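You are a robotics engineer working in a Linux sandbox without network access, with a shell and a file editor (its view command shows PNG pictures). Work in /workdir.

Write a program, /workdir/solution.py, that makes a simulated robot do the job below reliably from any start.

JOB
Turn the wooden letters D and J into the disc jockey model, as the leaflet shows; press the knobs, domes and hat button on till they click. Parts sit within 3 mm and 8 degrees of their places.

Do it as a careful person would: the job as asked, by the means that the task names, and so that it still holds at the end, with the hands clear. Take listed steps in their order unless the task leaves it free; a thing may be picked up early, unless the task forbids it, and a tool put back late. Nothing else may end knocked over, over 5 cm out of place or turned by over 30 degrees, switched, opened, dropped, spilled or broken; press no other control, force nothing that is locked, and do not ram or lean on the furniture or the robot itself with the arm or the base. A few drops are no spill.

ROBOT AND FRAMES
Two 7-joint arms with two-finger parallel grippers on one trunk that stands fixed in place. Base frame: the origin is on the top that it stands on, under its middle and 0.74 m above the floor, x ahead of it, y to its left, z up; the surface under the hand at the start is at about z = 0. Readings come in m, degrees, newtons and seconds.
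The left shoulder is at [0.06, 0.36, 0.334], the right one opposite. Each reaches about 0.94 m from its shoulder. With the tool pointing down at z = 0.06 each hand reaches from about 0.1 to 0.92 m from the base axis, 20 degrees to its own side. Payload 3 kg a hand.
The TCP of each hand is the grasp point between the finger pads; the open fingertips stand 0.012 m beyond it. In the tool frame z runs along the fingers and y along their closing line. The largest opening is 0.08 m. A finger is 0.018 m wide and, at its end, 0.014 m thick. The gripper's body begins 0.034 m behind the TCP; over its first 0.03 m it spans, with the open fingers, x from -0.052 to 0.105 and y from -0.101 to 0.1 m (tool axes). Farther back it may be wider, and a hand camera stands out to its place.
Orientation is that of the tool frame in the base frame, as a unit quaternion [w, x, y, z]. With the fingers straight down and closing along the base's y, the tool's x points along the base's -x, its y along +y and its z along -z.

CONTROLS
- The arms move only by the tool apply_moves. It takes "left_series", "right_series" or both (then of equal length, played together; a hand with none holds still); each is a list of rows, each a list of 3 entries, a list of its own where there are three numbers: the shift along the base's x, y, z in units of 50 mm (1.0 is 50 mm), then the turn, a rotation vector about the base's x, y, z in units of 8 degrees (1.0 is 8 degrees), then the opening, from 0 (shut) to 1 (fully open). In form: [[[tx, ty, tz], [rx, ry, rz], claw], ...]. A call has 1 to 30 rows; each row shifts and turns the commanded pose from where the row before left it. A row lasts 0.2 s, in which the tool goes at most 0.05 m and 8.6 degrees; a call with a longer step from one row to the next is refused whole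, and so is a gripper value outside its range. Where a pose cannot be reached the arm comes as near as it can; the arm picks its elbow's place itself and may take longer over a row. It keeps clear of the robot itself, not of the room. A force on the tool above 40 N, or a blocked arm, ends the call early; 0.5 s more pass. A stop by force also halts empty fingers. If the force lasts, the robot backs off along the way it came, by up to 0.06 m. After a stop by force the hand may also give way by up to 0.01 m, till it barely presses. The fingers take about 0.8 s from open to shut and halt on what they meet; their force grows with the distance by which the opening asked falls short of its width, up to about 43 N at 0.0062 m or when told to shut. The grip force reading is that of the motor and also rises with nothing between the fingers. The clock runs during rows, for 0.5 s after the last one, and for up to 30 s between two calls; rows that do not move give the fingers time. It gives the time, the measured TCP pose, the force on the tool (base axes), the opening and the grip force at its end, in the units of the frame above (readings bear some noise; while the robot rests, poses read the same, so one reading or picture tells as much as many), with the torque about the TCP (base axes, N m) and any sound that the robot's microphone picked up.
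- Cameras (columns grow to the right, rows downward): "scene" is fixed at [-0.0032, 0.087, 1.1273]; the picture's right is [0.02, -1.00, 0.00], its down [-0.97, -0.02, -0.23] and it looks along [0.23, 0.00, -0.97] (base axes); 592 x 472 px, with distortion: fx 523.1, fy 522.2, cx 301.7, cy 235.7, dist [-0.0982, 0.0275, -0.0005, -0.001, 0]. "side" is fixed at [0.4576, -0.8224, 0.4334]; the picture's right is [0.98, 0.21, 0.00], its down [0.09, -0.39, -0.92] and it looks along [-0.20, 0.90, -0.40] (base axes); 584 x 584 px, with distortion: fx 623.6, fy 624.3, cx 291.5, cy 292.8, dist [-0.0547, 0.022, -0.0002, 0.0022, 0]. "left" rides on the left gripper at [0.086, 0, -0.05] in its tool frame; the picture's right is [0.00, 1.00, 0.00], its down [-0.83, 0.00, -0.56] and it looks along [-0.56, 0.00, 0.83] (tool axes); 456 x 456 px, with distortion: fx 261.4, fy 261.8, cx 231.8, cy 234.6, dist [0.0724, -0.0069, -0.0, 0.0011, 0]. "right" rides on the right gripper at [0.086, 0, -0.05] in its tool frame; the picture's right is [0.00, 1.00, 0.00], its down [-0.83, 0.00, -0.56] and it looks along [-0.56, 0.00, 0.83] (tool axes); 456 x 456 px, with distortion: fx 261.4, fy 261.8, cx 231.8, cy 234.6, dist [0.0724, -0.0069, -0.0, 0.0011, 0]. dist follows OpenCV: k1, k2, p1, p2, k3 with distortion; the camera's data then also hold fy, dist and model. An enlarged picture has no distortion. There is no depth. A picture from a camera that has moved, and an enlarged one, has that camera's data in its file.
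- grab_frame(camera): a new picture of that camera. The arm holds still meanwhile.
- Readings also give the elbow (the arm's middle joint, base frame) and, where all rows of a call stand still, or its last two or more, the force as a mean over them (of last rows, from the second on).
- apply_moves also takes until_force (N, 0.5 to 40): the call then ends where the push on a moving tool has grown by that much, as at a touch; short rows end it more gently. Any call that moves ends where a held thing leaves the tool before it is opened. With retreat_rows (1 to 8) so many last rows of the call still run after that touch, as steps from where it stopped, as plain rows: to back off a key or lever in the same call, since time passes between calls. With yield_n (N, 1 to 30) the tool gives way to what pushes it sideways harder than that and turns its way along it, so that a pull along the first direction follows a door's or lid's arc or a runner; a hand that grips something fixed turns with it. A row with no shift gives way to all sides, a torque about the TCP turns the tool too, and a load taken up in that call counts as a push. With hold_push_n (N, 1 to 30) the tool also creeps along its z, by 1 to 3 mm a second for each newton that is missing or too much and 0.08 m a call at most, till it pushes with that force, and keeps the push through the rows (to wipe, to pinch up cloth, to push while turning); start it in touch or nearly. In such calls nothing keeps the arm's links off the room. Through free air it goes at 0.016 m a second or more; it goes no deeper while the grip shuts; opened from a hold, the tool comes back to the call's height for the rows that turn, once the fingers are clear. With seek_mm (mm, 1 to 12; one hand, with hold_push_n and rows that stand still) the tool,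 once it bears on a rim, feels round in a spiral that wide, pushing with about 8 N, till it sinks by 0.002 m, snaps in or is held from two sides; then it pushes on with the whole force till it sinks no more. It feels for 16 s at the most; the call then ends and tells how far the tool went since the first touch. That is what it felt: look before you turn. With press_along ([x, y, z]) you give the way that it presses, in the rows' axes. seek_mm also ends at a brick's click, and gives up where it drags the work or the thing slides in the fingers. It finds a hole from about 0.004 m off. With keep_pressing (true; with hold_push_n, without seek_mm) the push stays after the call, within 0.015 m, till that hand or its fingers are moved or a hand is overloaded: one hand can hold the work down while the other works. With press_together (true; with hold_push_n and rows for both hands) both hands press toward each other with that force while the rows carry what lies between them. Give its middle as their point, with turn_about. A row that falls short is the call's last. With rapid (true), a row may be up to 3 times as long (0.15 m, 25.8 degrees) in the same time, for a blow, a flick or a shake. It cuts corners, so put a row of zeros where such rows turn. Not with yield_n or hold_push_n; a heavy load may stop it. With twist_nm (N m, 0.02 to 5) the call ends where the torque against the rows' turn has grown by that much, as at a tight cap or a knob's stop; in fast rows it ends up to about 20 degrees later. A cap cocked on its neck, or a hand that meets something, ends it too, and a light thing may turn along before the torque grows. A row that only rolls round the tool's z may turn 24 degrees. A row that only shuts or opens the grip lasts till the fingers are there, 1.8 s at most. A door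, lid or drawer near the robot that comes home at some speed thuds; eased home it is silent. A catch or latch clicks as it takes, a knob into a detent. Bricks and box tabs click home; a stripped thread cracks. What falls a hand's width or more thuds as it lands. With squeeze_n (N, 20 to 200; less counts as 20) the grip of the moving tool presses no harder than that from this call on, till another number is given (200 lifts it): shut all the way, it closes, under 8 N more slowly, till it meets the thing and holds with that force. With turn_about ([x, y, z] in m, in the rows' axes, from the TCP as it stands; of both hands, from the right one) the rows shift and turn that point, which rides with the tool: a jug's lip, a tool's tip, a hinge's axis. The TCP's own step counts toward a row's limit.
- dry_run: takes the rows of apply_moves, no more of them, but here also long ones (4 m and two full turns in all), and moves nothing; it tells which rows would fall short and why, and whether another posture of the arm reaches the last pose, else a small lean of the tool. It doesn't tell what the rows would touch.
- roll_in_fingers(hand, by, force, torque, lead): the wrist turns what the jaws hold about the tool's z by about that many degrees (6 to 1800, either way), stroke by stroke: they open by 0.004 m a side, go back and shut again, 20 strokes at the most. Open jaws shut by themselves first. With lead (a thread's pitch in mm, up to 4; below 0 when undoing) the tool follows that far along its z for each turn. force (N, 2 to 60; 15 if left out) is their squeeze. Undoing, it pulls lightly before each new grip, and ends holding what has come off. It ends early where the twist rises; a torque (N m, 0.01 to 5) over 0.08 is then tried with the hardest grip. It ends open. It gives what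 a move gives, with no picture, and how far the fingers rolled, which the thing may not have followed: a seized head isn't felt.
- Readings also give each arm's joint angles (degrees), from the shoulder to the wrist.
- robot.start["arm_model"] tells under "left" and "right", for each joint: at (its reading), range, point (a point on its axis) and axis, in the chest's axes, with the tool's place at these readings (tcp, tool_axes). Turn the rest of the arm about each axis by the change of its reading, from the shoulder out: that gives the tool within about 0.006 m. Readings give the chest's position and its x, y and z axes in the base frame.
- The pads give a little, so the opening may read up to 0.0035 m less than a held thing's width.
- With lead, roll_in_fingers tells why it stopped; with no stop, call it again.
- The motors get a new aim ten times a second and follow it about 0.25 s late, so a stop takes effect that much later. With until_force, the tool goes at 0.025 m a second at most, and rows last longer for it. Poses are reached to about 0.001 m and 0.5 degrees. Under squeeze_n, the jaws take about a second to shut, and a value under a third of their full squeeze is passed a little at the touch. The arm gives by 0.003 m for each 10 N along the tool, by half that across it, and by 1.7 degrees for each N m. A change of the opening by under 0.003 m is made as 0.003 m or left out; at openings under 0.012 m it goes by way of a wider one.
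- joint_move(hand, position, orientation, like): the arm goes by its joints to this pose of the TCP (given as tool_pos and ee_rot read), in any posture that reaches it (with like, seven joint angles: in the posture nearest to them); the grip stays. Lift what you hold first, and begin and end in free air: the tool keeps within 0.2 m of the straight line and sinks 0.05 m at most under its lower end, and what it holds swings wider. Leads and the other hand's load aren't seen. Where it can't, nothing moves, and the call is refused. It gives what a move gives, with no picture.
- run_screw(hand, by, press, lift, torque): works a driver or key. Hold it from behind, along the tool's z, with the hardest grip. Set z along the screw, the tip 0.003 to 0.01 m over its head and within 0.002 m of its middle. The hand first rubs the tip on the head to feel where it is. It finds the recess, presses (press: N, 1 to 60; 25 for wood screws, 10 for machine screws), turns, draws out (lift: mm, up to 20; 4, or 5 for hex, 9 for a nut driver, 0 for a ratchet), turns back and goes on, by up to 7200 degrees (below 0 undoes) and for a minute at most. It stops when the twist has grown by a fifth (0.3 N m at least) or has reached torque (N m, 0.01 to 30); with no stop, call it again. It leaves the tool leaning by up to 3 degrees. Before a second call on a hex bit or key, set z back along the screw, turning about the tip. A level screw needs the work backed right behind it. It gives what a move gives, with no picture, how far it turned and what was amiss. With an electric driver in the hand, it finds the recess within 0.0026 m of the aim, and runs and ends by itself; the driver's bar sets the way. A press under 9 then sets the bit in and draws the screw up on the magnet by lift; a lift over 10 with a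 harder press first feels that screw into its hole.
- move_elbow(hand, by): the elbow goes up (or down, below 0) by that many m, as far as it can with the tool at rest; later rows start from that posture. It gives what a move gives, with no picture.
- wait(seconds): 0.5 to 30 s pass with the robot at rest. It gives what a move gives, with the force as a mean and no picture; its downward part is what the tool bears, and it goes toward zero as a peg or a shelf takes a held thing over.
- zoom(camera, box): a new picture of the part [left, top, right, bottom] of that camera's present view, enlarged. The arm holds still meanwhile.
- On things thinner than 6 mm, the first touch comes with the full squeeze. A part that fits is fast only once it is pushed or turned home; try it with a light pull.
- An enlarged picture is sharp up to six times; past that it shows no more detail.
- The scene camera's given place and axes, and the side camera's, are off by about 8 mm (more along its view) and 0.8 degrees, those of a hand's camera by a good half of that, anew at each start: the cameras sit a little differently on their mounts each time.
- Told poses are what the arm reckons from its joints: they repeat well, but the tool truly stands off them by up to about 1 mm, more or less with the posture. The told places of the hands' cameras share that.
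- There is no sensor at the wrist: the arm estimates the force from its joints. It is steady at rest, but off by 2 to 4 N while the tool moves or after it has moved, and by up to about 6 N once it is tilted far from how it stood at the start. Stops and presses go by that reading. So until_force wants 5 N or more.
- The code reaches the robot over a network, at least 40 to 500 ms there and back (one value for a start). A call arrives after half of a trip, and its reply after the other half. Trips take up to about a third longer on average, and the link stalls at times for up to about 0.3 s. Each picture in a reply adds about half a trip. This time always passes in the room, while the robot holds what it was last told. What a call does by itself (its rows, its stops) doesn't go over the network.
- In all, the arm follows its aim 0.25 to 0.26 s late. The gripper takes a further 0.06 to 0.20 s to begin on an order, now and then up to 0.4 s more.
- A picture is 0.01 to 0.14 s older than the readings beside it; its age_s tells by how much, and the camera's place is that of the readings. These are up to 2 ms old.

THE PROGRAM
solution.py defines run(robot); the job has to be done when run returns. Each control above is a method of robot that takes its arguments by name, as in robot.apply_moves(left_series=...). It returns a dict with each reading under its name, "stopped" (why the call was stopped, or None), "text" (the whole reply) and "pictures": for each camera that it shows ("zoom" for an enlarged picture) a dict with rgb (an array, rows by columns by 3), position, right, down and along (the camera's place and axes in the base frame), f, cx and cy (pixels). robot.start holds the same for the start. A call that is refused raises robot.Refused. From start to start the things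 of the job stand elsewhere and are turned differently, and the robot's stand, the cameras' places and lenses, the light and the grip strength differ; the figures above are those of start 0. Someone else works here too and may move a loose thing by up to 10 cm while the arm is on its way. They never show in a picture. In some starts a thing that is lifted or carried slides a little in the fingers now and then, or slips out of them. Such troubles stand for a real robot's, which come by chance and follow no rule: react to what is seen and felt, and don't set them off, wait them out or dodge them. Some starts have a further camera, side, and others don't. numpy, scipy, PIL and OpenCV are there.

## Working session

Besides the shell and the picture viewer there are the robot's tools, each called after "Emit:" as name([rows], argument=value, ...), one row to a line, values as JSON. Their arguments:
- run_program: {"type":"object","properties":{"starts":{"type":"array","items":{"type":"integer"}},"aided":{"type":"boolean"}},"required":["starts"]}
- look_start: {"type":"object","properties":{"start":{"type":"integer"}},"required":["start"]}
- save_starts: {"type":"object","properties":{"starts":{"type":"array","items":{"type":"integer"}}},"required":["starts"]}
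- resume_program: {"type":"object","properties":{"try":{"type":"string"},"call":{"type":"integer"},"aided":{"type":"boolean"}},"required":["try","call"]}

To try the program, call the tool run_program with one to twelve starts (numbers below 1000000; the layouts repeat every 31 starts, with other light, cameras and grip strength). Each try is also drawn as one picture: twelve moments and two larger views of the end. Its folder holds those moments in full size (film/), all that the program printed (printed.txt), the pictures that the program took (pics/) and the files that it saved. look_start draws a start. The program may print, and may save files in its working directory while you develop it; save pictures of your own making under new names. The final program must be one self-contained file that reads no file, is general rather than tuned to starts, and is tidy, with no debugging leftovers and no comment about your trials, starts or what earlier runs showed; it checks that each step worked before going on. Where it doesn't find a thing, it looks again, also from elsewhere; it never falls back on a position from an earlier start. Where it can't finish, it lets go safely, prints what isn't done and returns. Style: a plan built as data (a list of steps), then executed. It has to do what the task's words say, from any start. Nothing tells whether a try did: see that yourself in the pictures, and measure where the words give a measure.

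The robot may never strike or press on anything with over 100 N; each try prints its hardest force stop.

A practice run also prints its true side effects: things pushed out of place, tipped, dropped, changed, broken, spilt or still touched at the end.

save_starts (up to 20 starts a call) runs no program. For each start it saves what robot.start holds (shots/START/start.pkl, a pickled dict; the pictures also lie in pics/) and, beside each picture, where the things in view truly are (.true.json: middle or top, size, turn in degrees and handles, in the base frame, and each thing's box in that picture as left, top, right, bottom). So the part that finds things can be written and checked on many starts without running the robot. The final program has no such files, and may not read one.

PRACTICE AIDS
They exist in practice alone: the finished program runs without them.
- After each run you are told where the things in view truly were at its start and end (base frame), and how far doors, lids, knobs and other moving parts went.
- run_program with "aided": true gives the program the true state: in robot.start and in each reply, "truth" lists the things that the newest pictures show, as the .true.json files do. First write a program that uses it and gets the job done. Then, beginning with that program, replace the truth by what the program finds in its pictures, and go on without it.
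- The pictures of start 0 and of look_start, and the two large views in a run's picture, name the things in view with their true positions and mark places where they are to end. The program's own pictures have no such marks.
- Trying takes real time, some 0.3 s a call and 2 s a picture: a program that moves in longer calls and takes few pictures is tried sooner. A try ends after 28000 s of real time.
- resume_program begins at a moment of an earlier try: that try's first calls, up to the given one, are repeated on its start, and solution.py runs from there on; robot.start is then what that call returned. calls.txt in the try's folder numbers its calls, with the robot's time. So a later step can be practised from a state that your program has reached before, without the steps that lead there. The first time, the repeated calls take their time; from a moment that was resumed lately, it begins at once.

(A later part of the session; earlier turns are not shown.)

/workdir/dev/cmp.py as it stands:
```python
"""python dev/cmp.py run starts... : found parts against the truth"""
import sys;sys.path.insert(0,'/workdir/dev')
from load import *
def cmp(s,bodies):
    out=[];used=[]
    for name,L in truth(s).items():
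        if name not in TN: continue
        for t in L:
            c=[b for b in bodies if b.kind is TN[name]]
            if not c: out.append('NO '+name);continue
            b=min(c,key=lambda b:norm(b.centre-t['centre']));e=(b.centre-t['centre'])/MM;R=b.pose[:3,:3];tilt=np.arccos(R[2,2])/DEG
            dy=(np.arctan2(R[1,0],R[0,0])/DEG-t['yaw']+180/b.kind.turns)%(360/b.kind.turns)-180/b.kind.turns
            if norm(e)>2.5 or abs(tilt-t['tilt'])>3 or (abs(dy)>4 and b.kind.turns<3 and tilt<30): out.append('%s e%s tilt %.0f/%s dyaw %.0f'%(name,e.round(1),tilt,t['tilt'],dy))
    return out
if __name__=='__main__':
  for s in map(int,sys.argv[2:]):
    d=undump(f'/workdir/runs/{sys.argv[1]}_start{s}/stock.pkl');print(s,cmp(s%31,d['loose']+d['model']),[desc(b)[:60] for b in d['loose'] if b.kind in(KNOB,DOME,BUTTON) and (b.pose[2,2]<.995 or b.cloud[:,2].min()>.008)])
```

```bash
cd /workdir; export OMP_NUM_THREADS=1; python dev/cmp.py 028 15 16 17 18 19 20 22 23 | cut -c1-300; python dev/cmp.py 029 24 25 26 28 29 30 1 5 12 | cut -c1-300; grep -h "TROUBLE" runs/02[89]*/log.txt
```

```text
15 [] []
16 [] []
17 ['d-shaped hat e[-1.  -1.  -2.8] tilt 0/0 dyaw 1'] ['DOME(196,383,15.3) yaw -29 up[0.11 0.28 0.95] low 0.2']
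18 ['j-shaped head e[-0.8  0.3 -2.4] tilt 0/0 dyaw 0', 'd-shaped hat e[-1.  -1.6 -2.6] tilt 0/0 dyaw 0'] []
19 ['toy record e[ 0.8  0.7 -1.8] tilt 4/0 dyaw -5'] []
20 ['d-shaped hat e[-0.2 -1.9 -1.7] tilt 0/0 dyaw 0'] ['BUTTON(257,-335,7.6) yaw 166 up[1.00 -0.07 0.02] low 0.0']
22 [] []
23 [] []
24 ['j-shaped head e[-0.9  0.6 -2.5] tilt 1/0 dyaw -0'] ['KNOB(258,76,6.5) yaw 178 up[0.98 -0.18 0.01] low -0.5']
25 ['NO model stage', 'NO toy speaker', 'NO toy speaker', 'NO desk leg', 'NO desk leg', 'NO toy record', 'NO toy record', 'NO desk top', 'NO mixer block', 'NO trouser block', 'NO shirt block', 'NO reaching arm', 'NO raised arm', 'NO j-shaped head', 'NO d-shaped hat', 'NO toy headphones'] []
26 ['toy record e[-0.7 -0.3 -0.9] tilt 3/0 dyaw 5'] []
28 ['model stage e[-2.1  0.1 -1.9] tilt 0/0 dyaw -0', 'toy record e[-1.4  1.5 -1.9] tilt 1/0 dyaw -3', 'j-shaped head e[-2.3 -0.6 -3.3] tilt 0/0 dyaw -1', 'd-shaped hat e[-1.8 -1.6 -2.6] tilt 0/0 dyaw 0'] []
29 ['model stage e[ 0.2  2.8 -1. ] tilt 0/0 dyaw 0'] []
30 [] []
1 ['model stage e[ 1.2  2.2 -0.8] tilt 0/0 dyaw -0', 'j-shaped head e[-0.7  2.1 -2.7] tilt 0/0 dyaw -1'] []
5 ['toy record e[-0.3  0.3 -0.8] tilt 4/0 dyaw -2', 'd-shaped hat e[ 1.1 -1.6 -2. ] tilt 0/0 dyaw 0'] []
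12 ['toy speaker e[-1.3 -0.1  3. ] tilt 0/0 dyaw 0', 'toy speaker e[-2.6  0.7  0.9] tilt 0/0 dyaw 1', 'desk leg e[-2.2  0.4  2.4] tilt 0/0 dyaw 7', 'desk leg e[-2.3  0.9  4.2] tilt 0/0 dyaw 6', 'toy record e[-0.2  1.   4.2] tilt 4/0 dyaw -4', 'toy record e[-1.4  0.4 -1.6] tilt 5/0 dyaw -6', 'desk to
[  49| 103|   8|61] TROUBLE find NoWay('the stage was not found') 
```

```bash
cd /workdir && wc -l src/*.py dev/*.py && ls runs | tail -30
```

```text
   114 src/10_geometry.py
    50 src/15_colours.py
   168 src/20_shapes.py
   184 src/25_kit.py
   122 src/30_arm.py
   180 src/35_space.py
   211 src/40_edges.py
    90 src/45_fit.py
    82 src/55_room.py
    85 src/57_hull.py
   162 src/58_search.py
   273 src/60_hand.py
   245 src/65_reach.py
   380 src/70_cell.py
    44 src/75_plan.py
   100 src/78_moves.py
   210 src/80_work.py
   119 src/90_run.py
    97 dev/ba.py
    35 dev/ba2.py
    17 dev/cmp.py
    17 dev/e1.py
    23 dev/e2.py
     6 dev/e3.py
    10 dev/e4.py
    28 dev/e5.py
     2 dev/e6.py
    10 dev/e7.py
    24 dev/e8.py
    14 dev/e9.py
   122 dev/fake.py
    40 dev/fing.py
    65 dev/hooks.py
    83 dev/load.py
    37 dev/models.py
    33 dev/models2.py
     8 dev/mont.py
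     7 dev/off.py
    12 dev/offl.py
     6 dev/ovm.py
    14 dev/sim.py
     4 dev/sub.py
    15 dev/top.py
    61 dev/x2.py
    46 dev/xlib.py
  3655 total
015_start10
016_start10
017_start10
018_start10
019_start10
020_start10
021_start10
022_start10
023_start10
024_start10
025_start10
026_start10
027_start10
028_start15
028_start16
028_start17
028_start18
028_start19
028_start20
028_start22
028_start23
029_start1
029_start12
029_start24
029_start25
029_start26
029_start28
029_start29
029_start30
029_start5
```

```bash
cd /workdir && cat src/10_geometry.py src/15_colours.py src/20_shapes.py
```

```text
import itertools
from collections import Counter
from dataclasses import dataclass
from functools import cached_property, lru_cache

import cv2
import numpy as np
from scipy import ndimage
from scipy.spatial import ConvexHull, cKDTree
from scipy.spatial.transform import Rotation

cv2.setNumThreads(0)

MM = 0.001
DEG = np.pi / 180
UP = np.array([0.0, 0.0, 1.0])


# ----------------------------------------------------------------------------
# Frames
# ----------------------------------------------------------------------------

def frame(rot=None, pos=None):
    """A 4 x 4 pose (or a stack of them) from a rotation and a position."""
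    rot = np.eye(3) if rot is None else np.asarray(rot, float)
    pos = np.zeros(3) if pos is None else np.asarray(pos, float)
    out = np.zeros(np.broadcast_shapes(rot.shape[:-2], pos.shape[:-1]) + (4, 4))
    out[..., :3, :3], out[..., :3, 3], out[..., 3, 3] = rot, pos, 1
    return out


def turn(axis, angle):
    """Rotation matrices about the x (0), y (1) or z (2) axis."""
    angle = np.asarray(angle, float)
    i, j = (axis + 1) % 3, (axis + 2) % 3
    out = np.zeros(angle.shape + (3, 3))
    out[..., axis, axis] = 1
    out[..., i, i] = out[..., j, j] = np.cos(angle)
    out[..., j, i] = np.sin(angle)
    out[..., i, j] = -out[..., j, i]
    return out


def inverse(pose):
    rot = np.swapaxes(pose[..., :3, :3], -1, -2)
    return frame(rot, -(rot @ pose[..., :3, 3:])[..., 0])


def carry(pose, points):
    """Points taken through a pose, or through each of a stack of poses."""
    points = np.asarray(points, float)
    if points.ndim == 1:
        return pose[..., :3, :3] @ points + pose[..., :3, 3]
    return points @ np.swapaxes(pose[..., :3, :3], -1, -2) + pose[..., None, :3, 3]


def shifted(pose, by):
    return frame(pos=by) @ pose


def rot_of(vector):
    return Rotation.from_rotvec(vector).as_matrix()


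def vector_of(rot):
    return Rotation.from_matrix(rot).as_rotvec()


def dot(a, b):
    return np.einsum('...i,...i->...', a, b)


def norm(v):
    return np.sqrt(dot(v, v))


def unit(v):
    v = np.asarray(v, float)
    return v / np.maximum(norm(v), 1e-12)[..., None]


def angle_between(a, b):
    return np.arccos(np.clip(dot(unit(a), unit(b)), -1, 1))


def rot_onto(a, b):
    """The least rotation that takes direction a to direction b."""
    axis = np.cross(unit(a), unit(b))
    if norm(axis) < 1e-9:
        axis = np.cross(a, [0.6, 0.8, 0.0] if abs(unit(a)[2]) > 0.5 else UP)
    return rot_of(unit(axis) * angle_between(a, b))


def gap(a, b):
    """Distance and angle between two poses."""
    cosine = (np.sum(a[..., :3, :3] * b[..., :3, :3], (-1, -2)) - 1) / 2
    return norm(a[..., :3, 3] - b[..., :3, 3]), np.arccos(np.clip(cosine, -1, 1))


def steps_between(a, b):
    """The shift and the rotation vector from one pose to another."""
    return b[:3, 3] - a[:3, 3], vector_of(b[:3, :3] @ a[:3, :3].T)


def between(a, b, share):
    shift, rotation = steps_between(a, b)
    return frame(rot_of(rotation * share) @ a[:3, :3], a[:3, 3] + share * shift)


def box_distance(points, low, high):
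    """Signed distance from points to a box that lies along the axes."""
    out = np.maximum(low - points, points - high)
    return norm(np.maximum(out, 0)) + np.minimum(np.maximum.reduce(list(np.moveaxis(out, -1, 0))), 0)

# ----------------------------------------------------------------------------
# Colours
# ----------------------------------------------------------------------------

ANY_HUE = (-200, 560)
COLOURS = {  # ranges of hue, saturation and brightness
    'red': ((352, 368), (0.45, 1), (25, 999)), 'orange': ((12, 24), (0.5, 1), (45, 999)),
    'yellow': ((42, 58), (0.48, 1), (45, 999)), 'green': ((85, 140), (0.22, 1), (15, 999)),
    'teal': ((158, 195), (0.22, 1), (15, 999)), 'blue': ((212, 240), (0.36, 1), (20, 999)),
    'purple': ((258, 292), (0.3, 1), (20, 999)), 'pink': ((318, 346), (0.2, 0.75), (45, 999)),
    'white': (ANY_HUE, (0, 0.14), (55, 999)), 'black': (ANY_HUE, (0, 0.24), (0, 76)),
    'wood': ((27, 39), (0.38, 0.9), (30, 999)), 'grey': (ANY_HUE, (0, 0.25), (45, 200)),
    'hole': (ANY_HUE, (0, 1), (0, 999))}
COLOUR_INDEX = {name: i for i, name in enumerate(COLOURS)}
WHITE, BLACK, WOOD, GREY, HOLE, BACKDROP, UNSEEN = range(COLOUR_INDEX['white'], len(COLOURS) + 2)
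COLOUR_MIDDLES = np.mean(list(COLOURS.values()), -1).astype(np.float32)
COLOUR_SPANS = np.ptp(list(COLOURS.values()), axis=-1).astype(np.float32) / 2


def shades(rgb):
    """Hue, saturation and brightness; the saturation is damped in the dark, where it is mostly noise."""
    hsv = cv2.cvtColor(np.asarray(rgb, np.float32).reshape(1, -1, 3), cv2.COLOR_RGB2HSV).reshape(np.shape(rgb))
    hsv[..., 1] *= hsv[..., 2] / (hsv[..., 2] + 14 + np.maximum(40 - hsv[..., 2], 0))
    return hsv


def likeness(hsv, colour, slack=1.0):
    """From 0 to 1, how well shades pass for a colour."""
    off, span = np.abs(hsv - COLOUR_MIDDLES[colour]), COLOUR_SPANS[colour]
    off[..., 0] = np.minimum(off[..., 0], np.abs(360 - off[..., 0]))
    out = np.maximum(off - span, 0)
    square = (out[..., 0] / (0.3 * span[..., 0])) ** 2 + (out[..., 1] / 0.045) ** 2 + (out[..., 2] / 10) ** 2
    return np.exp(-0.5 * square / slack ** 2)


def paint_labels(rgb, window):
    """The paint that each pixel shows; all that is none counts as wood.

    White and black are judged against the surroundings within a window of so many pixels.
    """
    hsv = shades(rgb)
    levels = np.clip(hsv * [0, 255, 1], 1, 255).astype(np.uint8)
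    around = cv2.medianBlur(levels, min(int(window), 254) | 1).astype(np.float32)
    relative = hsv * np.clip(np.float32([1, 0.3 * 255, 140]) / around, np.float32([1, 0.65, 0.7]), np.float32([1, 2, 1.6]))
    likes = [likeness(hsv, colour) for colour in range(WHITE)] + [likeness(relative - np.float32([0, 0, 45]), WHITE)]
    relative[..., 1] = hsv[..., 1] * np.clip(relative[..., 2] / 70, 0.62, 1)
    likes += [likeness(relative, BLACK), np.full(hsv.shape[:-1], 0.6, np.float32)]
    return np.argmax(likes, 0).astype(np.uint8)



# ----------------------------------------------------------------------------
# Shapes: unions of convex pieces, given in millimetres
# ----------------------------------------------------------------------------

CREASE = 36 * DEG


def block(x, y, z):
    return np.array(list(itertools.product(x, y, z)), float)


def slab(width, depth, z):
    return block((-width / 2, width / 2), (-depth / 2, depth / 2), z)


def prism(outline, depth):
    """An outline in x and z, drawn out along y."""
    return np.array([(x, y, z) for x, z in outline for y in (-depth / 2, depth / 2)], float)


def band(outer, inner, depth):
    """The prisms between two lines that run side by side."""
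    return [prism([outer[i], outer[i + 1], inner[i + 1], inner[i]], depth) for i in range(len(outer) - 1)]


def arc(centre, radii, degrees):
    angles = np.asarray(degrees) * DEG
    return list(np.c_[np.cos(angles), np.sin(angles)] * radii + centre)


def lathe(profile, sides=32):
    """A profile of (radius, z) turned about z."""
    return np.vstack([turn(2, np.arange(sides) * 2 * np.pi / sides) @ [r, 0, z] for r, z in profile])


def peg(radius, z, height, bevel):
    return lathe([(radius, z), (radius, z + height - bevel), (radius - bevel, z + height)], 20)


def tenon(width, depth, z, height, bevel):
    return np.vstack([slab(width, depth, (z, z + height - bevel)),
                      slab(width - 2 * bevel, depth - 2 * bevel, (z + height,))])


def patch(radius, z, layer=1):
    """A round mark on a level face: above it, or below it for a negative layer."""
    return lathe([(radius, z), (radius, z + 0.03 * layer)], 24)


def upright(points, y):
    """Level marks stood up on the face at y, so that their y becomes z."""
    return np.c_[points[:, 0], y + np.sign(y) * points[:, 2], points[:, 1]]


def limb(path, radius):
    """A bent rod with mitred joints."""
    path = np.asarray(path, float)
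    ways = unit(np.diff(path, axis=0))
    ring = lathe([(radius, 0)], 20) @ rot_onto(UP, ways[0]).T + path[0]
    pieces = []
    for i, way in enumerate(ways):
        normal = unit(way + ways[min(i + 1, len(ways) - 1)])
        end = ring + ((path[i + 1] - ring) @ normal / (way @ normal))[:, None] * way
        pieces.append(np.vstack([ring, end]))
        ring = end
    return pieces


def ball(centre, radius):
    return lathe(arc((0, 0), radius, np.linspace(-78, 78, 8)), 16) + centre


class Shape:
    """Convex pieces, each of one colour, with what it takes to trace rays, list edges and test for contact."""

    def __init__(self, pieces):
        planes, edges, corners, triangles = [], [], [], []
        for index, (_, points) in enumerate(pieces):
            hull = ConvexHull(points * MM)
            normals = hull.equations[:, :3]
            face = np.argmax(normals @ normals.T > 1 - 1e-9, 1)
            planes.append(hull.equations[np.unique(face)])
            offset = sum(map(len, corners))
            for i, (simplex, neighbours) in enumerate(zip(hull.simplices, hull.neighbors)):
                edges += [(*(np.delete(simplex, k) + offset), index, *normals[i], *normals[j])
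                          for k, j in enumerate(neighbours) if i < j and face[i] != face[j]]
            corners.append(points * MM)
            triangles.append(np.c_[hull.simplices + offset, np.full(len(normals), index), normals])
        self.colours = np.array([COLOUR_INDEX[colour] for colour, _ in pieces])
        self.planes = np.vstack(planes).astype(np.float32)
        self.starts = np.cumsum([0] + [len(p) for p in planes[:-1]])
        self.plane_piece = np.repeat(np.arange(len(planes)), [len(p) for p in planes])
        self.piece_sizes = np.array([norm(np.ptp(points, axis=0)) for points in corners])
        self.corners = np.vstack(corners)
        self.triangles = np.vstack(triangles)
        self.low, self.high = self.corners.min(0), self.corners.max(0)
        self.centre = (self.low + self.high) / 2
        self.radius = norm(self.corners - self.centre).max()
        self.edge_ends, self.edge_normals, self.sharp = self.outer_edges(np.array(edges))

    def outer_edges(self, edges):
        """The edges on the outside, with the normals on their two sides and whether they show as a line."""
        ends, piece, normals = edges[:, :2].astype(int), edges[:, 2].astype(int), edges[:, 3:].reshape(-1, 2, 3)
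        middles = self.corners[ends].mean(1)
        cosine = np.sum(normals[:, 0] * normals[:, 1], 1)[:, None, None]
        probes = middles[:, None] + 0.15 * MM * unit(cosine * normals - normals[:, ::-1]) + 0.01 * MM * normals
        heights = probes @ self.planes[:, :3].T + self.planes[:, 3]
        depths = np.maximum.reduceat(heights, self.starts, -1)
        buried, cover = depths.min(-1) < 0, depths.argmin(-1)
        goes_on = (self.plane_piece == cover[..., None]) & (normals @ self.planes[:, :3].T > -0.99)
        normals = np.where(buried[..., None], self.planes[np.where(goes_on, heights, -1).argmax(-1), :3], normals)
        colours = self.colours[np.where(buried, cover, piece[:, None])]
        cosine = np.sum(normals[:, 0] * normals[:, 1], 1)
        sharp = (cosine < np.cos(CREASE)) | (colours[:, 0] != colours[:, 1])
        outside = np.nonzero(~buried.all(1) & (sharp | (cosine < 0.9999)))[0]
        twins = cKDTree(middles[outside]).query_pairs(0.1 * MM, output_type='ndarray')
        outside = np.delete(outside, twins[:, 1])
        return ends[outside], normals[outside], sharp[outside]

    @cached_property
    def cloud(self):
        return self.surface(np.clip(self.radius / 14, 2 * MM, 12 * MM))[0]

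    @cached_property
    def skin(self):
        return self.surface(np.clip(self.radius / 12, 1.2 * MM, 12 * MM))

    def depth(self, points):
        """How far points lie outside the shape (less than the true distance off its corners; below 0 inside)."""
        heights = np.asarray(points, np.float32) @ self.planes[:, :3].T + self.planes[:, 3]
        return np.maximum.reduceat(heights, self.starts, -1).min(-1)

    def trace(self, origin, rays):
        """Where rays from one origin first meet the shape: the multiple of the ray (infinite on a miss) and the plane."""
        heights = self.planes[:, :3] @ np.float32(origin) + self.planes[:, 3]
        closing = (self.planes[:, :3] / -np.where(heights == 0, 1e-9, heights)[:, None]) @ rays.T.astype(np.float32)
        front = (heights >= 0)[:, None]
        entry = np.where(front, closing, np.inf)
        enter = np.minimum.reduceat(entry, self.starts)
        leave = np.maximum.reduceat(np.where(front, 0, closing), self.starts)
        enter[enter <= leave] = 0
        piece = enter.argmax(0)
        with np.errstate(divide='ignore'):
            return 1 / enter.max(0), np.where(self.plane_piece[:, None] == piece, entry, np.inf).argmin(0)

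    def surface(self, step):
        """Points on the outside, a step apart or closer on small pieces, with their normals and colours."""
        rng = np.random.default_rng(0)
        a, b, c = self.corners[self.triangles[:, :3].astype(int)].transpose(1, 0, 2)
        area = norm(np.cross(b - a, c - a)) / 2
        rim = norm(b - a) + norm(c - a) + norm(c - b)
        steps = np.minimum(step, np.maximum(2 * MM, self.piece_sizes / 8))[self.triangles[:, 3].astype(int)]
        owner = np.repeat(np.arange(len(a)), (area * 6 / steps ** 2 + rim * 2 / steps).astype(int) + 3)
        weights = rng.dirichlet((1, 1, 1), len(owner))
        weights[::2] *= 1 - np.eye(3)[rng.integers(3, size=len(weights[::2]))]
        first = np.searchsorted(owner, np.arange(len(a)))
        for k in range(3):
            weights[first + k] = np.eye(3)[k]
        weights /= weights.sum(1, keepdims=True)
        order = np.argsort((weights > 0).sum(1), kind='stable')
        points = np.einsum('nk,knj->nj', weights, np.array([a, b, c])[:, owner])[order]
        normals, piece = self.triangles[owner[order], 4:], self.triangles[owner[order], 3].astype(int)
        outside = np.concatenate([self.depth(p) for p in np.array_split(points + 2e-5 * normals, 8)]) > 1e-5
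        points, normals, piece, steps = points[outside], normals[outside], piece[outside], steps[owner[order]][outside, None]
        keep = np.unique(np.round((points - self.centre) / steps) * steps, axis=0, return_index=True)[1]
        return points[keep], normals[keep], self.colours[piece[keep]]
```

```bash
cd /workdir && cat src/25_kit.py src/30_arm.py
```

```text
# ----------------------------------------------------------------------------
# The kit. A part's frame lies in the mouth of its socket, with z up and -y to the front.
# ----------------------------------------------------------------------------

ROUND = 24
X, Y, Z = np.eye(3)
STAGE_TOP = 18


@dataclass(eq=False)
class Kind:
    """A sort of thing: its look, how many turns about z leave it the same, and where fingers can pinch it."""
    pieces: list
    turns: int = 1
    pinches: list = ()  # (closing axis, width, places), in millimetres
    label: str = None   # the colour of a small mark that gives it away

    @cached_property
    def shape(self):
        return Shape(self.pieces)

    @cached_property
    def volume(self):
        return sum(ConvexHull(points * MM).volume for colour, points in self.pieces if colour == self.pieces[0][0])

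    @property
    def colour(self):
        return COLOUR_INDEX[self.pieces[0][0]]

    @property
    def symmetries(self):
        return frame(turn(2, np.arange(self.turns) * 2 * np.pi / self.turns))

    @cached_property
    def rests(self):
        """The poses in which it lies firmly on a level top, with its weight over the origin; the most upright first."""
        grid = self.shape.low + np.ptp(self.shape.corners, axis=0) * (np.argwhere(np.ones((15, 15, 15))) + 0.5) / 15
        middle = grid[self.shape.depth(grid) < 0].mean(0)
        corners, found = self.shape.corners - middle, []
        hull = ConvexHull(corners)
        a, b, c = corners[hull.simplices].transpose(1, 0, 2)
        for x, y, z in hull.equations[np.argsort(-norm(np.cross(b - a, c - a))), :3]:
            rot = rot_onto((0, np.hypot(x, y), z) if self.turns == ROUND else (x, y, z), -UP)
            if all(rot[2] @ other[2, :3] < np.cos(8 * DEG) for other in found):
                local = corners @ rot.T
                height = -local[:, 2].min()
                foot = local[local[:, 2] < 0.35 * MM - height, :2]
                if len(foot) > 2 and ConvexHull(foot, qhull_options='QJ').equations[:, 2].max() < -0.12 * height:
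                    found.append(frame(rot, height * UP - rot @ middle))
        return np.array(sorted(found, key=lambda pose: -pose[2, 2]))


@dataclass(eq=False)
class Body:
    kind: Kind
    pose: np.ndarray
    step: object = None  # the step of the plan that has put it in its place

    @property
    def shape(self):
        return self.kind.shape

    @cached_property
    def centre(self):
        return carry(self.pose, self.shape.centre)

    @property
    def cloud(self):
        return carry(self.pose, self.shape.cloud)

    def moved(self, by):
        return Body(self.kind, by @ self.pose, self.step)

    def move(self, by):
        self.pose, self.centre = by @ self.pose, carry(by, self.centre)


def painted(colour, *pieces):
    return [(colour, piece) for piece in pieces]


def both_sides(piece, by=(0, 0, 0)):
    return [(piece + by) * [side, 1, 1] for side in (1, -1)]


def round_socket(radius):
    return painted('hole', patch(radius + 1.1, 0, -1))


def slot(width, depth):
    return painted('hole', slab(width + 2.2, depth + 2.2, (-0.03, 0)))


def round_rod(start, end, share, degrees):
    """Pinches on a rod of 10 mm, turned round it by so many degrees."""
    start, end = np.array(start, float), np.array(end, float)
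    ring = rot_of(np.outer(np.array(degrees) * DEG, unit(end - start))) @ unit(np.cross(end - start, UP))
    return [(axis, 10, [start + share * (end - start)]) for axis in ring]


def cone(radius, z, rim, dot):
    return [(colour, upright(patch(r, 0, layer) + (0, z, 0), -20))
            for colour, r, layer in (('grey', radius, 1), ('black', radius - rim, 2), ('grey', dot, 3))]


def letter_j():
    bend = np.linspace(180, 270, 7)
    outer = [(-23, 27)] + arc((-9, 14), 14, bend) + arc((9, 14), 14, bend + 90) + [(23, 45)]
    inner = [(-11, 27)] + arc((-6, 18), 5, bend) + arc((6, 18), 5, bend + 90) + [(11, 45)]
    return band(outer, inner, 20) + [block((-14, 23), (-10, 10), (45, 54))]


def letter_d():
    bend = np.linspace(0, 180, 17)
    outer, inner = arc((0, 8.8), (26, 25.9), bend), arc((0, 10), (14.1, 15.1), bend)
    return band(outer, inner, 20) + [prism([(-26, 0), (26, 0), outer[0], inner[0], inner[-1], outer[-1]], 20)]


def headband():
    outer = [(34, -42)] + arc((0, -25.7), (34, 34.3), np.linspace(0, 77, 9))
    inner = [(28.5, -42)] + arc((0, -25.7), (28.5, 28.7), np.linspace(0, 75, 9))
    cup = lathe([(11, 28.5), (13, 30.5), (13, 37.5), (10, 40.5)], 24)[:, ::-1] - 50 * Z
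    return [half for piece in band(outer, inner, 12) + [cup] for half in both_sides(piece)]


def toy_arm(path):
    return (painted('green', slab(16, 18, (0, 13))) + painted('wood', *limb(path, 5), ball(path[-1], 6))
            + slot(7, 7))


REACHING_PATH = [(-3.4, -11.2, 6), (-14, -26, 6), (-15.2, -48, 6)]
RAISED_PATH = [(10.9, 0, 7), (22.8, 0, 9.7), (24.9, 0, 12.4), (24, 0, 38)]

STAGE_PEGS = Kind(painted('wood', *both_sides(peg(3, STAGE_TOP, 11, 1), (43, -42, 0)),
                          *(tenon(18, 8, STAGE_TOP, 10.2, 1.1) + (x, y, 0) for x, y in ((-96, 30), (0, 24), (96, 30)))))
STAGE = Kind(painted('wood', slab(250, 160, (0, STAGE_TOP))) + STAGE_PEGS.pieces)
LEG = Kind(painted('white', lathe([(12, 0), (12, 40)])) + painted('wood', peg(3, 40, 21, 1.2)) + round_socket(3),
           ROUND, [(X, 24, [(0, 0, z) for z in (30, 20, 10)])])
DESK = Kind(painted('yellow', slab(136, 54, (0, 10))) + painted('wood', tenon(8, 18, 10, 7, 1.2))
            + painted('hole', *both_sides(patch(3.25, 10), 43 * X), *both_sides(patch(4.2, 0, -1), 43 * X)),
            2, [(Y, 54, [(x, 0, 6) for x in (0, 20, 45)]), (Z, 10, [(58, 0, 5), (20, 18, 5), (20, -18, 5)])])
RECORD = Kind(painted('black', lathe([(21, 0), (21, 9)], 48)) + painted('yellow', patch(8.1, 9))
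              + painted('black', patch(4.5, 9, 2)), ROUND, [(X, 42, [(0, 0, 6)]), (Z, 9, [(14, 0, 4.5)])], 'yellow')
MIXER = Kind(painted('purple', slab(28, 48, (0, 14)))
             + painted('wood', *(peg(2.5, 14, 7, 1) + y * Y for y in (-13, 13))) + slot(8, 18),
             2, [(Y, 48, [(0, 0, 7)]), (X, 28, [(0, 0, 7), (0, 14, 7)])])
KNOB = Kind(painted('orange', lathe([(7, 0), (7, 13.5), (5.5, 15)])) + round_socket(2.5),
            ROUND, [(X, 14, [(0, 0, 9), (0, 0, 5)])])
TROUSERS = Kind(painted('blue', slab(38, 24, (0, 46))) + painted('wood', tenon(18, 8, 46, 10, 1.2)) + slot(18, 8)
                + painted('white', *(shoe for y in (-12, 12) for shoe in both_sides(upright(np.vstack(
                    [patch(3, 0) + (x, 4, 0) for x in (4.5, 15)]), y)))),
                2, [(X, 38, [(0, 0, z) for z in (36, 23, 10)]),
                    (Y, 24, [(x, 0, z) for x in (0, 10) for z in (36, 23, 10)]), (Z, 56, [(0, 0, 28)])])
SHIRT = Kind(painted('green', prism([(19, 0), (36, 17), (36, 24), (-36, 24), (-36, 17), (-19, 0)], 24),
                     slab(35, 24, (24, 39)))
             + painted('wood', tenon(14, 8, 39, 9, 1.1), *both_sides(tenon(7, 7, 24, 10, 1.1), 27 * X)) + slot(18, 8),
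             2, [(Y, 24, [(0, 0, 30), (0, 0, 19), (0, 0, 8), (22, 0, 16)]), (X, 72, [(0, 0, 20.5)]),
                 (Z, 48, [(0, 0, 24)])])
REACHING_ARM = Kind(toy_arm(REACHING_PATH), 1, [(X, 16, [(0, 1, 7)]), (Z, 13, [(0, 1, 6.5)])]
                    + round_rod(*REACHING_PATH[:2], 0.45, (0, 15, -15))
                    + round_rod(*REACHING_PATH[1:], 0.45, (0, 15, -15, 30, -30, 68, -72, 90)))
RAISED_ARM = Kind(toy_arm(RAISED_PATH), 1, [(Y, 18, [(0, 0, 7), (3, 0, 7)]), (Z, 13, [(-2, 0, 6.5)])]
                  + round_rod(*RAISED_PATH[2:], 0.5, (0, 76, 104, 90, 60, 120, 30, 150)))
HEAD = Kind(painted('orange', *letter_j()) + painted('wood', tenon(14, 8, 54, 7, 1.2)) + slot(14, 8), 1,
            [(Y, 20, [(0, 0, 49), (16, 0, 47), (17, 0, 30), (0, 0, 7), (-16, 0, 17)]), (X, 46, [(0, 0, 20)]),
             (X, 12, [(17, 0, 33)]), (Z, 61, [(0, 0, 30.5)])])
HAT = Kind(painted('red', *letter_d()) + painted('wood', tenon(7, 7, 34, 9, 1), peg(2.5, 43, 7, 1)) + slot(14, 8), 2,
           [(Y, 20, [(0, 0, 29), (18, 0, 16), (0, 0, 5)]), (X, 52, [(0, 0, 5)])])
HEADPHONES = Kind(painted('teal', slab(18, 16, (0, 8.7)), *headband()) + painted('hole', slab(7.6, 7.6, (-0.03, 8.73))),
                  2, [(Y, 16, [(0, 0, 4.5)]), (X, 68, [(0, 0, -28)]), (Y, 12, [(22, 0, -3.5), (31, 0, -26)]),
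                      (X, 5.5, [(31.2, 0, -27)]),
                      (unit(X + Z), 6, [(22, 0, -3.5)]), (X, 12, [(34.5, 0, -50)]), (Y, 26, [(34, 0, -50)])])
BUTTON = Kind(painted('white', lathe([(7.5, 0), (7.5, 11.5), (6, 13)])) + round_socket(2.5),
              ROUND, [(X, 15, [(0, 0, 7)])])
SPEAKER = Kind(painted('black', slab(44, 40, (0, 62))) + painted('wood', peg(3, 62, 8, 1.2)) + slot(18, 8)
               + cone(16.1, 21, 2.3, 4.9) + cone(7.8, 47, 1.1, 2.4),
               1, [(axis, width, [(0, 0, z) for z in (50, 31, 12)]) for axis, width in ((X, 44), (Y, 40))])
DOME = Kind(painted('pink', lathe([(12, 0), (12, 13.4), (10.8, 18.5), (9, 21.2), (6.1, 24)]))
            + round_socket(3), ROUND, [(X, 24, [(0, 0, 8)])])

FINGER = Kind(painted('black', block((-8.8, 8.8), (0, 9.5), (-5.8, 9.5)))
              + painted('white', block((-8.8, 8.8), (9.5, 14.4), (-5.8, 9.5)), np.vstack(
                  [block((-8.4, 8.4), (8.2, 15.8), (-5.8,)), block((-12.2, 12.2), (20.5, 28.5), (-30,))])))

# ----------------------------------------------------------------------------
# Kinematics and the robot's own shape
# ----------------------------------------------------------------------------

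UPPER_ARM, FOREARM, ELBOW_OFFSET, WRIST_OFFSET, TOOL_LENGTH = 0.316, 0.384, 0.0825, 0.088, 0.207
LINKS = [frame(turn(0, twist * DEG), turn(0, twist * DEG) @ [a, 0, d]) for a, d, twist in (
    (0, 0, 0), (0, 0, -90), (0, UPPER_ARM, 90), (ELBOW_OFFSET, 0, 90),
    (-ELBOW_OFFSET, FOREARM, -90), (0, 0, 90), (WRIST_OFFSET, 0, 90))]
TOOL = frame(turn(2, np.pi), [0, 0, TOOL_LENGTH])
CAMERA_MOUNT = frame(turn(1, -34.23 * DEG) @ turn(2, 90 * DEG), [0.0863, 0, -0.0507])

# Balls (link, x, y, z, radius) that cover an arm; link 0 is its foot and link 8 the tool.
BALLS = np.array([
    (0, 0, 0, -0.29, 0.078), (0, -0.075, 0, -0.29, 0.08), (0, 0, 0, -0.21, 0.064),
    (1, 0, 0, -0.16, 0.06), (1, 0, -0.02, -0.1, 0.062), (1, 0, -0.04, -0.04, 0.062), (1, 0, -0.075, 0, 0.06),
    (2, 0, 0, 0.025, 0.06), (2, 0, 0, 0.075, 0.06), (2, 0, -0.06, 0.035, 0.06), (2, 0, -0.115, 0.01, 0.06),
    (2, 0, -0.17, 0, 0.06), (3, 0, 0, -0.1, 0.06), (3, 0.03, 0.015, -0.05, 0.06), (3, 0.08, 0.02, 0, 0.056),
    (3, 0.08, 0.062, 0, 0.056), (4, 0, 0, 0.02, 0.056), (4, 0, 0, 0.062, 0.056), (4, -0.05, 0.045, 0.02, 0.06),
    (4, -0.082, 0.095, 0, 0.06), (5, 0, 0, -0.225, 0.06), (5, 0, 0.03, -0.185, 0.052), (5, 0, 0.07, -0.14, 0.037),
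    (5, 0, 0.085, -0.1, 0.035), (5, 0, 0.09, -0.055, 0.038), (5, 0, 0.08, 0, 0.053), (5, 0, 0.035, 0, 0.053),
    (6, 0, 0, 0.005, 0.053), (6, 0.045, 0.01, 0, 0.05), (6, 0.088, 0.04, 0, 0.05), (6, 0.088, -0.01, 0, 0.05),
    (8, 0, 0, -0.13, 0.05), (8, 0.058, 0, -0.122, 0.032), (8, 0, -0.058, -0.122, 0.032)]
    + [(8, 0, y, -0.08, 0.035) for y in (-0.075, -0.038, 0, 0.038, 0.075)]
    + [(8, 0, y, -0.052, 0.026) for y in (-0.084, -0.056, -0.028, 0, 0.028, 0.056, 0.084)]
    + [(8, 0.093, 0, -0.06, 0.022), (8, 0.05, 0, -0.078, 0.018), (8, -0.038, 0, -0.063, 0.027)])
BALL_LINK, BALL_RADIUS = BALLS[:, 0].astype(int), BALLS[:, 4]
ON_HAND = (BALL_LINK == 8) & (BALLS[:, 3] > -0.1)
ON_SHOULDER = (BALL_LINK < 2) | ((BALL_LINK == 2) & (norm(BALLS[:, 1:4]) < 0.1))
BERTH = np.where(BALL_LINK <= 2, 0.02, 0)  # the controller keeps further off the foot and the shoulder
SELF_PAIRS = (((BALL_LINK[:, None] <= 2) & (BALL_LINK >= 5)) | ((BALL_LINK[:, None] <= 4) & (BALL_LINK == 8))
              | ((BALL_LINK[:, None] == 5) & (BALLS[:, None, 3] < -0.09) & ON_HAND))


class Chain:
    """One seven-joint arm: poses from joint angles, and joint angles from poses."""

    def __init__(self, side, start):
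        model = start['arm_model'][side]
        mirror = -1 if side == 'left' else 1
        self.signs = np.array([mirror, 1, mirror, -1, mirror, -1, mirror]) * DEG
        self.zero = np.array([0, 0, 0, 0, 0, np.pi, 0])
        ends = np.array([self.from_reading(end) for end in np.transpose(model['range'])])
        self.low, self.high = ends.min(0), ends.max(0)
        self.shoulder = np.array(start['chest position']) + model['point'][0]
        self.rest = np.array([0, -0.3, 0, -2.0, 0, 1.7, 0])

    def from_reading(self, degrees):
        return np.asarray(degrees) * self.signs + self.zero

    def to_reading(self, q):
        return ((q - self.zero) / self.signs).tolist()

    def links(self, q):
        """Frames of the foot, the seven links and the tool, stacked on the third axis from the end."""
        q = np.asarray(q)
        out = [np.broadcast_to(frame(pos=self.shoulder), q.shape[:-1] + (4, 4))]
        for i, link in enumerate(LINKS):
            out.append(out[-1] @ link @ frame(turn(2, q[..., i])))
        return np.stack(out + [out[-1] @ TOOL], -3)

    def tool(self, q):
        return self.links(q)[..., 8, :, :]

    @staticmethod
    def balls(links):
        own = links[..., BALL_LINK, :3, :]
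        return np.einsum('...ij,...j->...i', own[..., :3], BALLS[:, 1:4]) + own[..., 3]

    def margin(self, q):
        return np.minimum(q - self.low, self.high - q).min(-1)

    def awkwardness(self, q):
        """Small for a posture with the elbow up and every joint well inside its range."""
        room = np.minimum(q - self.low, self.high - q)
        weights = np.array([0.04, 0.05, 0.3, 0.02, 0.15, 0.03, 0.02])
        stretched = np.maximum(q[..., 3] + 0.9, 0)
        return ((q - self.rest) ** 2 @ weights + 6 * np.sum(np.maximum(0.3 - room, 0) ** 2, -1)
                + 6 * stretched ** 2)

    def solve(self, poses, samples=48):
        """All postures for each pose, with the last joint sampled: (poses, postures, 7) and their validity."""
        q7 = np.linspace(self.low[6], self.high[6], samples + 2)[1:-1]
        flange = (poses @ inverse(TOOL))[:, None]
        rot6 = flange[..., :3, :3] @ turn(2, -q7) @ LINKS[6][:3, :3].T
        to_shoulder = self.shoulder - flange[..., :3, 3] + WRIST_OFFSET * rot6[..., 0]
        vx, vy, vz = np.einsum('...ji,...j->i...', rot6, to_shoulder)
        a, upper, fore = ELBOW_OFFSET, UPPER_ARM, FOREARM
        along, across = upper * fore - a * a, a * (upper + fore)
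        bend = (norm(to_shoulder) ** 2 - 2 * a * a - upper ** 2 - fore ** 2) / (2 * np.hypot(along, across))
        q4 = -np.arctan2(across, along) - np.arccos(np.clip(bend, -1, 1))
        ux = a - a * np.cos(q4) - upper * np.sin(q4)
        swing = (a * np.sin(q4) - upper * np.cos(q4) - fore) / np.maximum(np.hypot(vx, vy), 1e-9)
        found = []
        for branch in (1, -1):
            q6 = (np.arctan2(vx, vy) + branch * np.arccos(np.clip(swing, -1, 1)) + 1) % (2 * np.pi) - 1
            q5 = np.arctan2(vz * np.sign(ux), (np.cos(q6) * vx - np.sin(q6) * vy) * np.sign(ux))
            rot3 = rot6
            for link, angle in ((5, q6), (4, q5), (3, q4)):
                rot3 = rot3 @ turn(2, -angle) @ LINKS[link][:3, :3].T
            for flip in (1, -1):
                found.append(np.stack([
                    np.arctan2(flip * rot3[..., 1, 2], flip * rot3[..., 0, 2]),
                    flip * np.arccos(np.clip(rot3[..., 2, 2], -1, 1)),
                    np.arctan2(flip * rot3[..., 2, 1], -flip * rot3[..., 2, 0]),
                    q4, q5, q6, np.broadcast_to(q7, q4.shape)], -1))
        q = np.concatenate(found, 1)
        return q, np.tile((np.abs(bend) < 1) & (np.abs(swing) < 1), 4) & (self.margin(q) > 1.5 * DEG)

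    def follow(self, q, pose):
        """The postures reached from q by the least joint motion to nearby poses, and whether they get there."""
        q = np.array(q)
        for _ in range(6):
            links = self.links(q)
            tool, axes = links[:, 8], links[:, 1:8, :3, 2]
            jacobian = np.concatenate([np.cross(axes, tool[:, None, :3, 3] - links[:, 1:8, :3, 3]), axes * 0.3], -1)
            miss = np.concatenate([pose[..., :3, 3] - tool[:, :3, 3],
                                   0.3 * vector_of(pose[..., :3, :3] @ np.swapaxes(tool[:, :3, :3], 1, 2))], -1)
            square = np.swapaxes(jacobian, 1, 2) @ jacobian + 1e-5 * np.eye(6)
            q += np.clip((jacobian @ np.linalg.solve(square, miss[..., None]))[..., 0], -0.4, 0.4)
        return q, (norm(miss) < 1 * MM) & (self.margin(q) > 1 * DEG)
```

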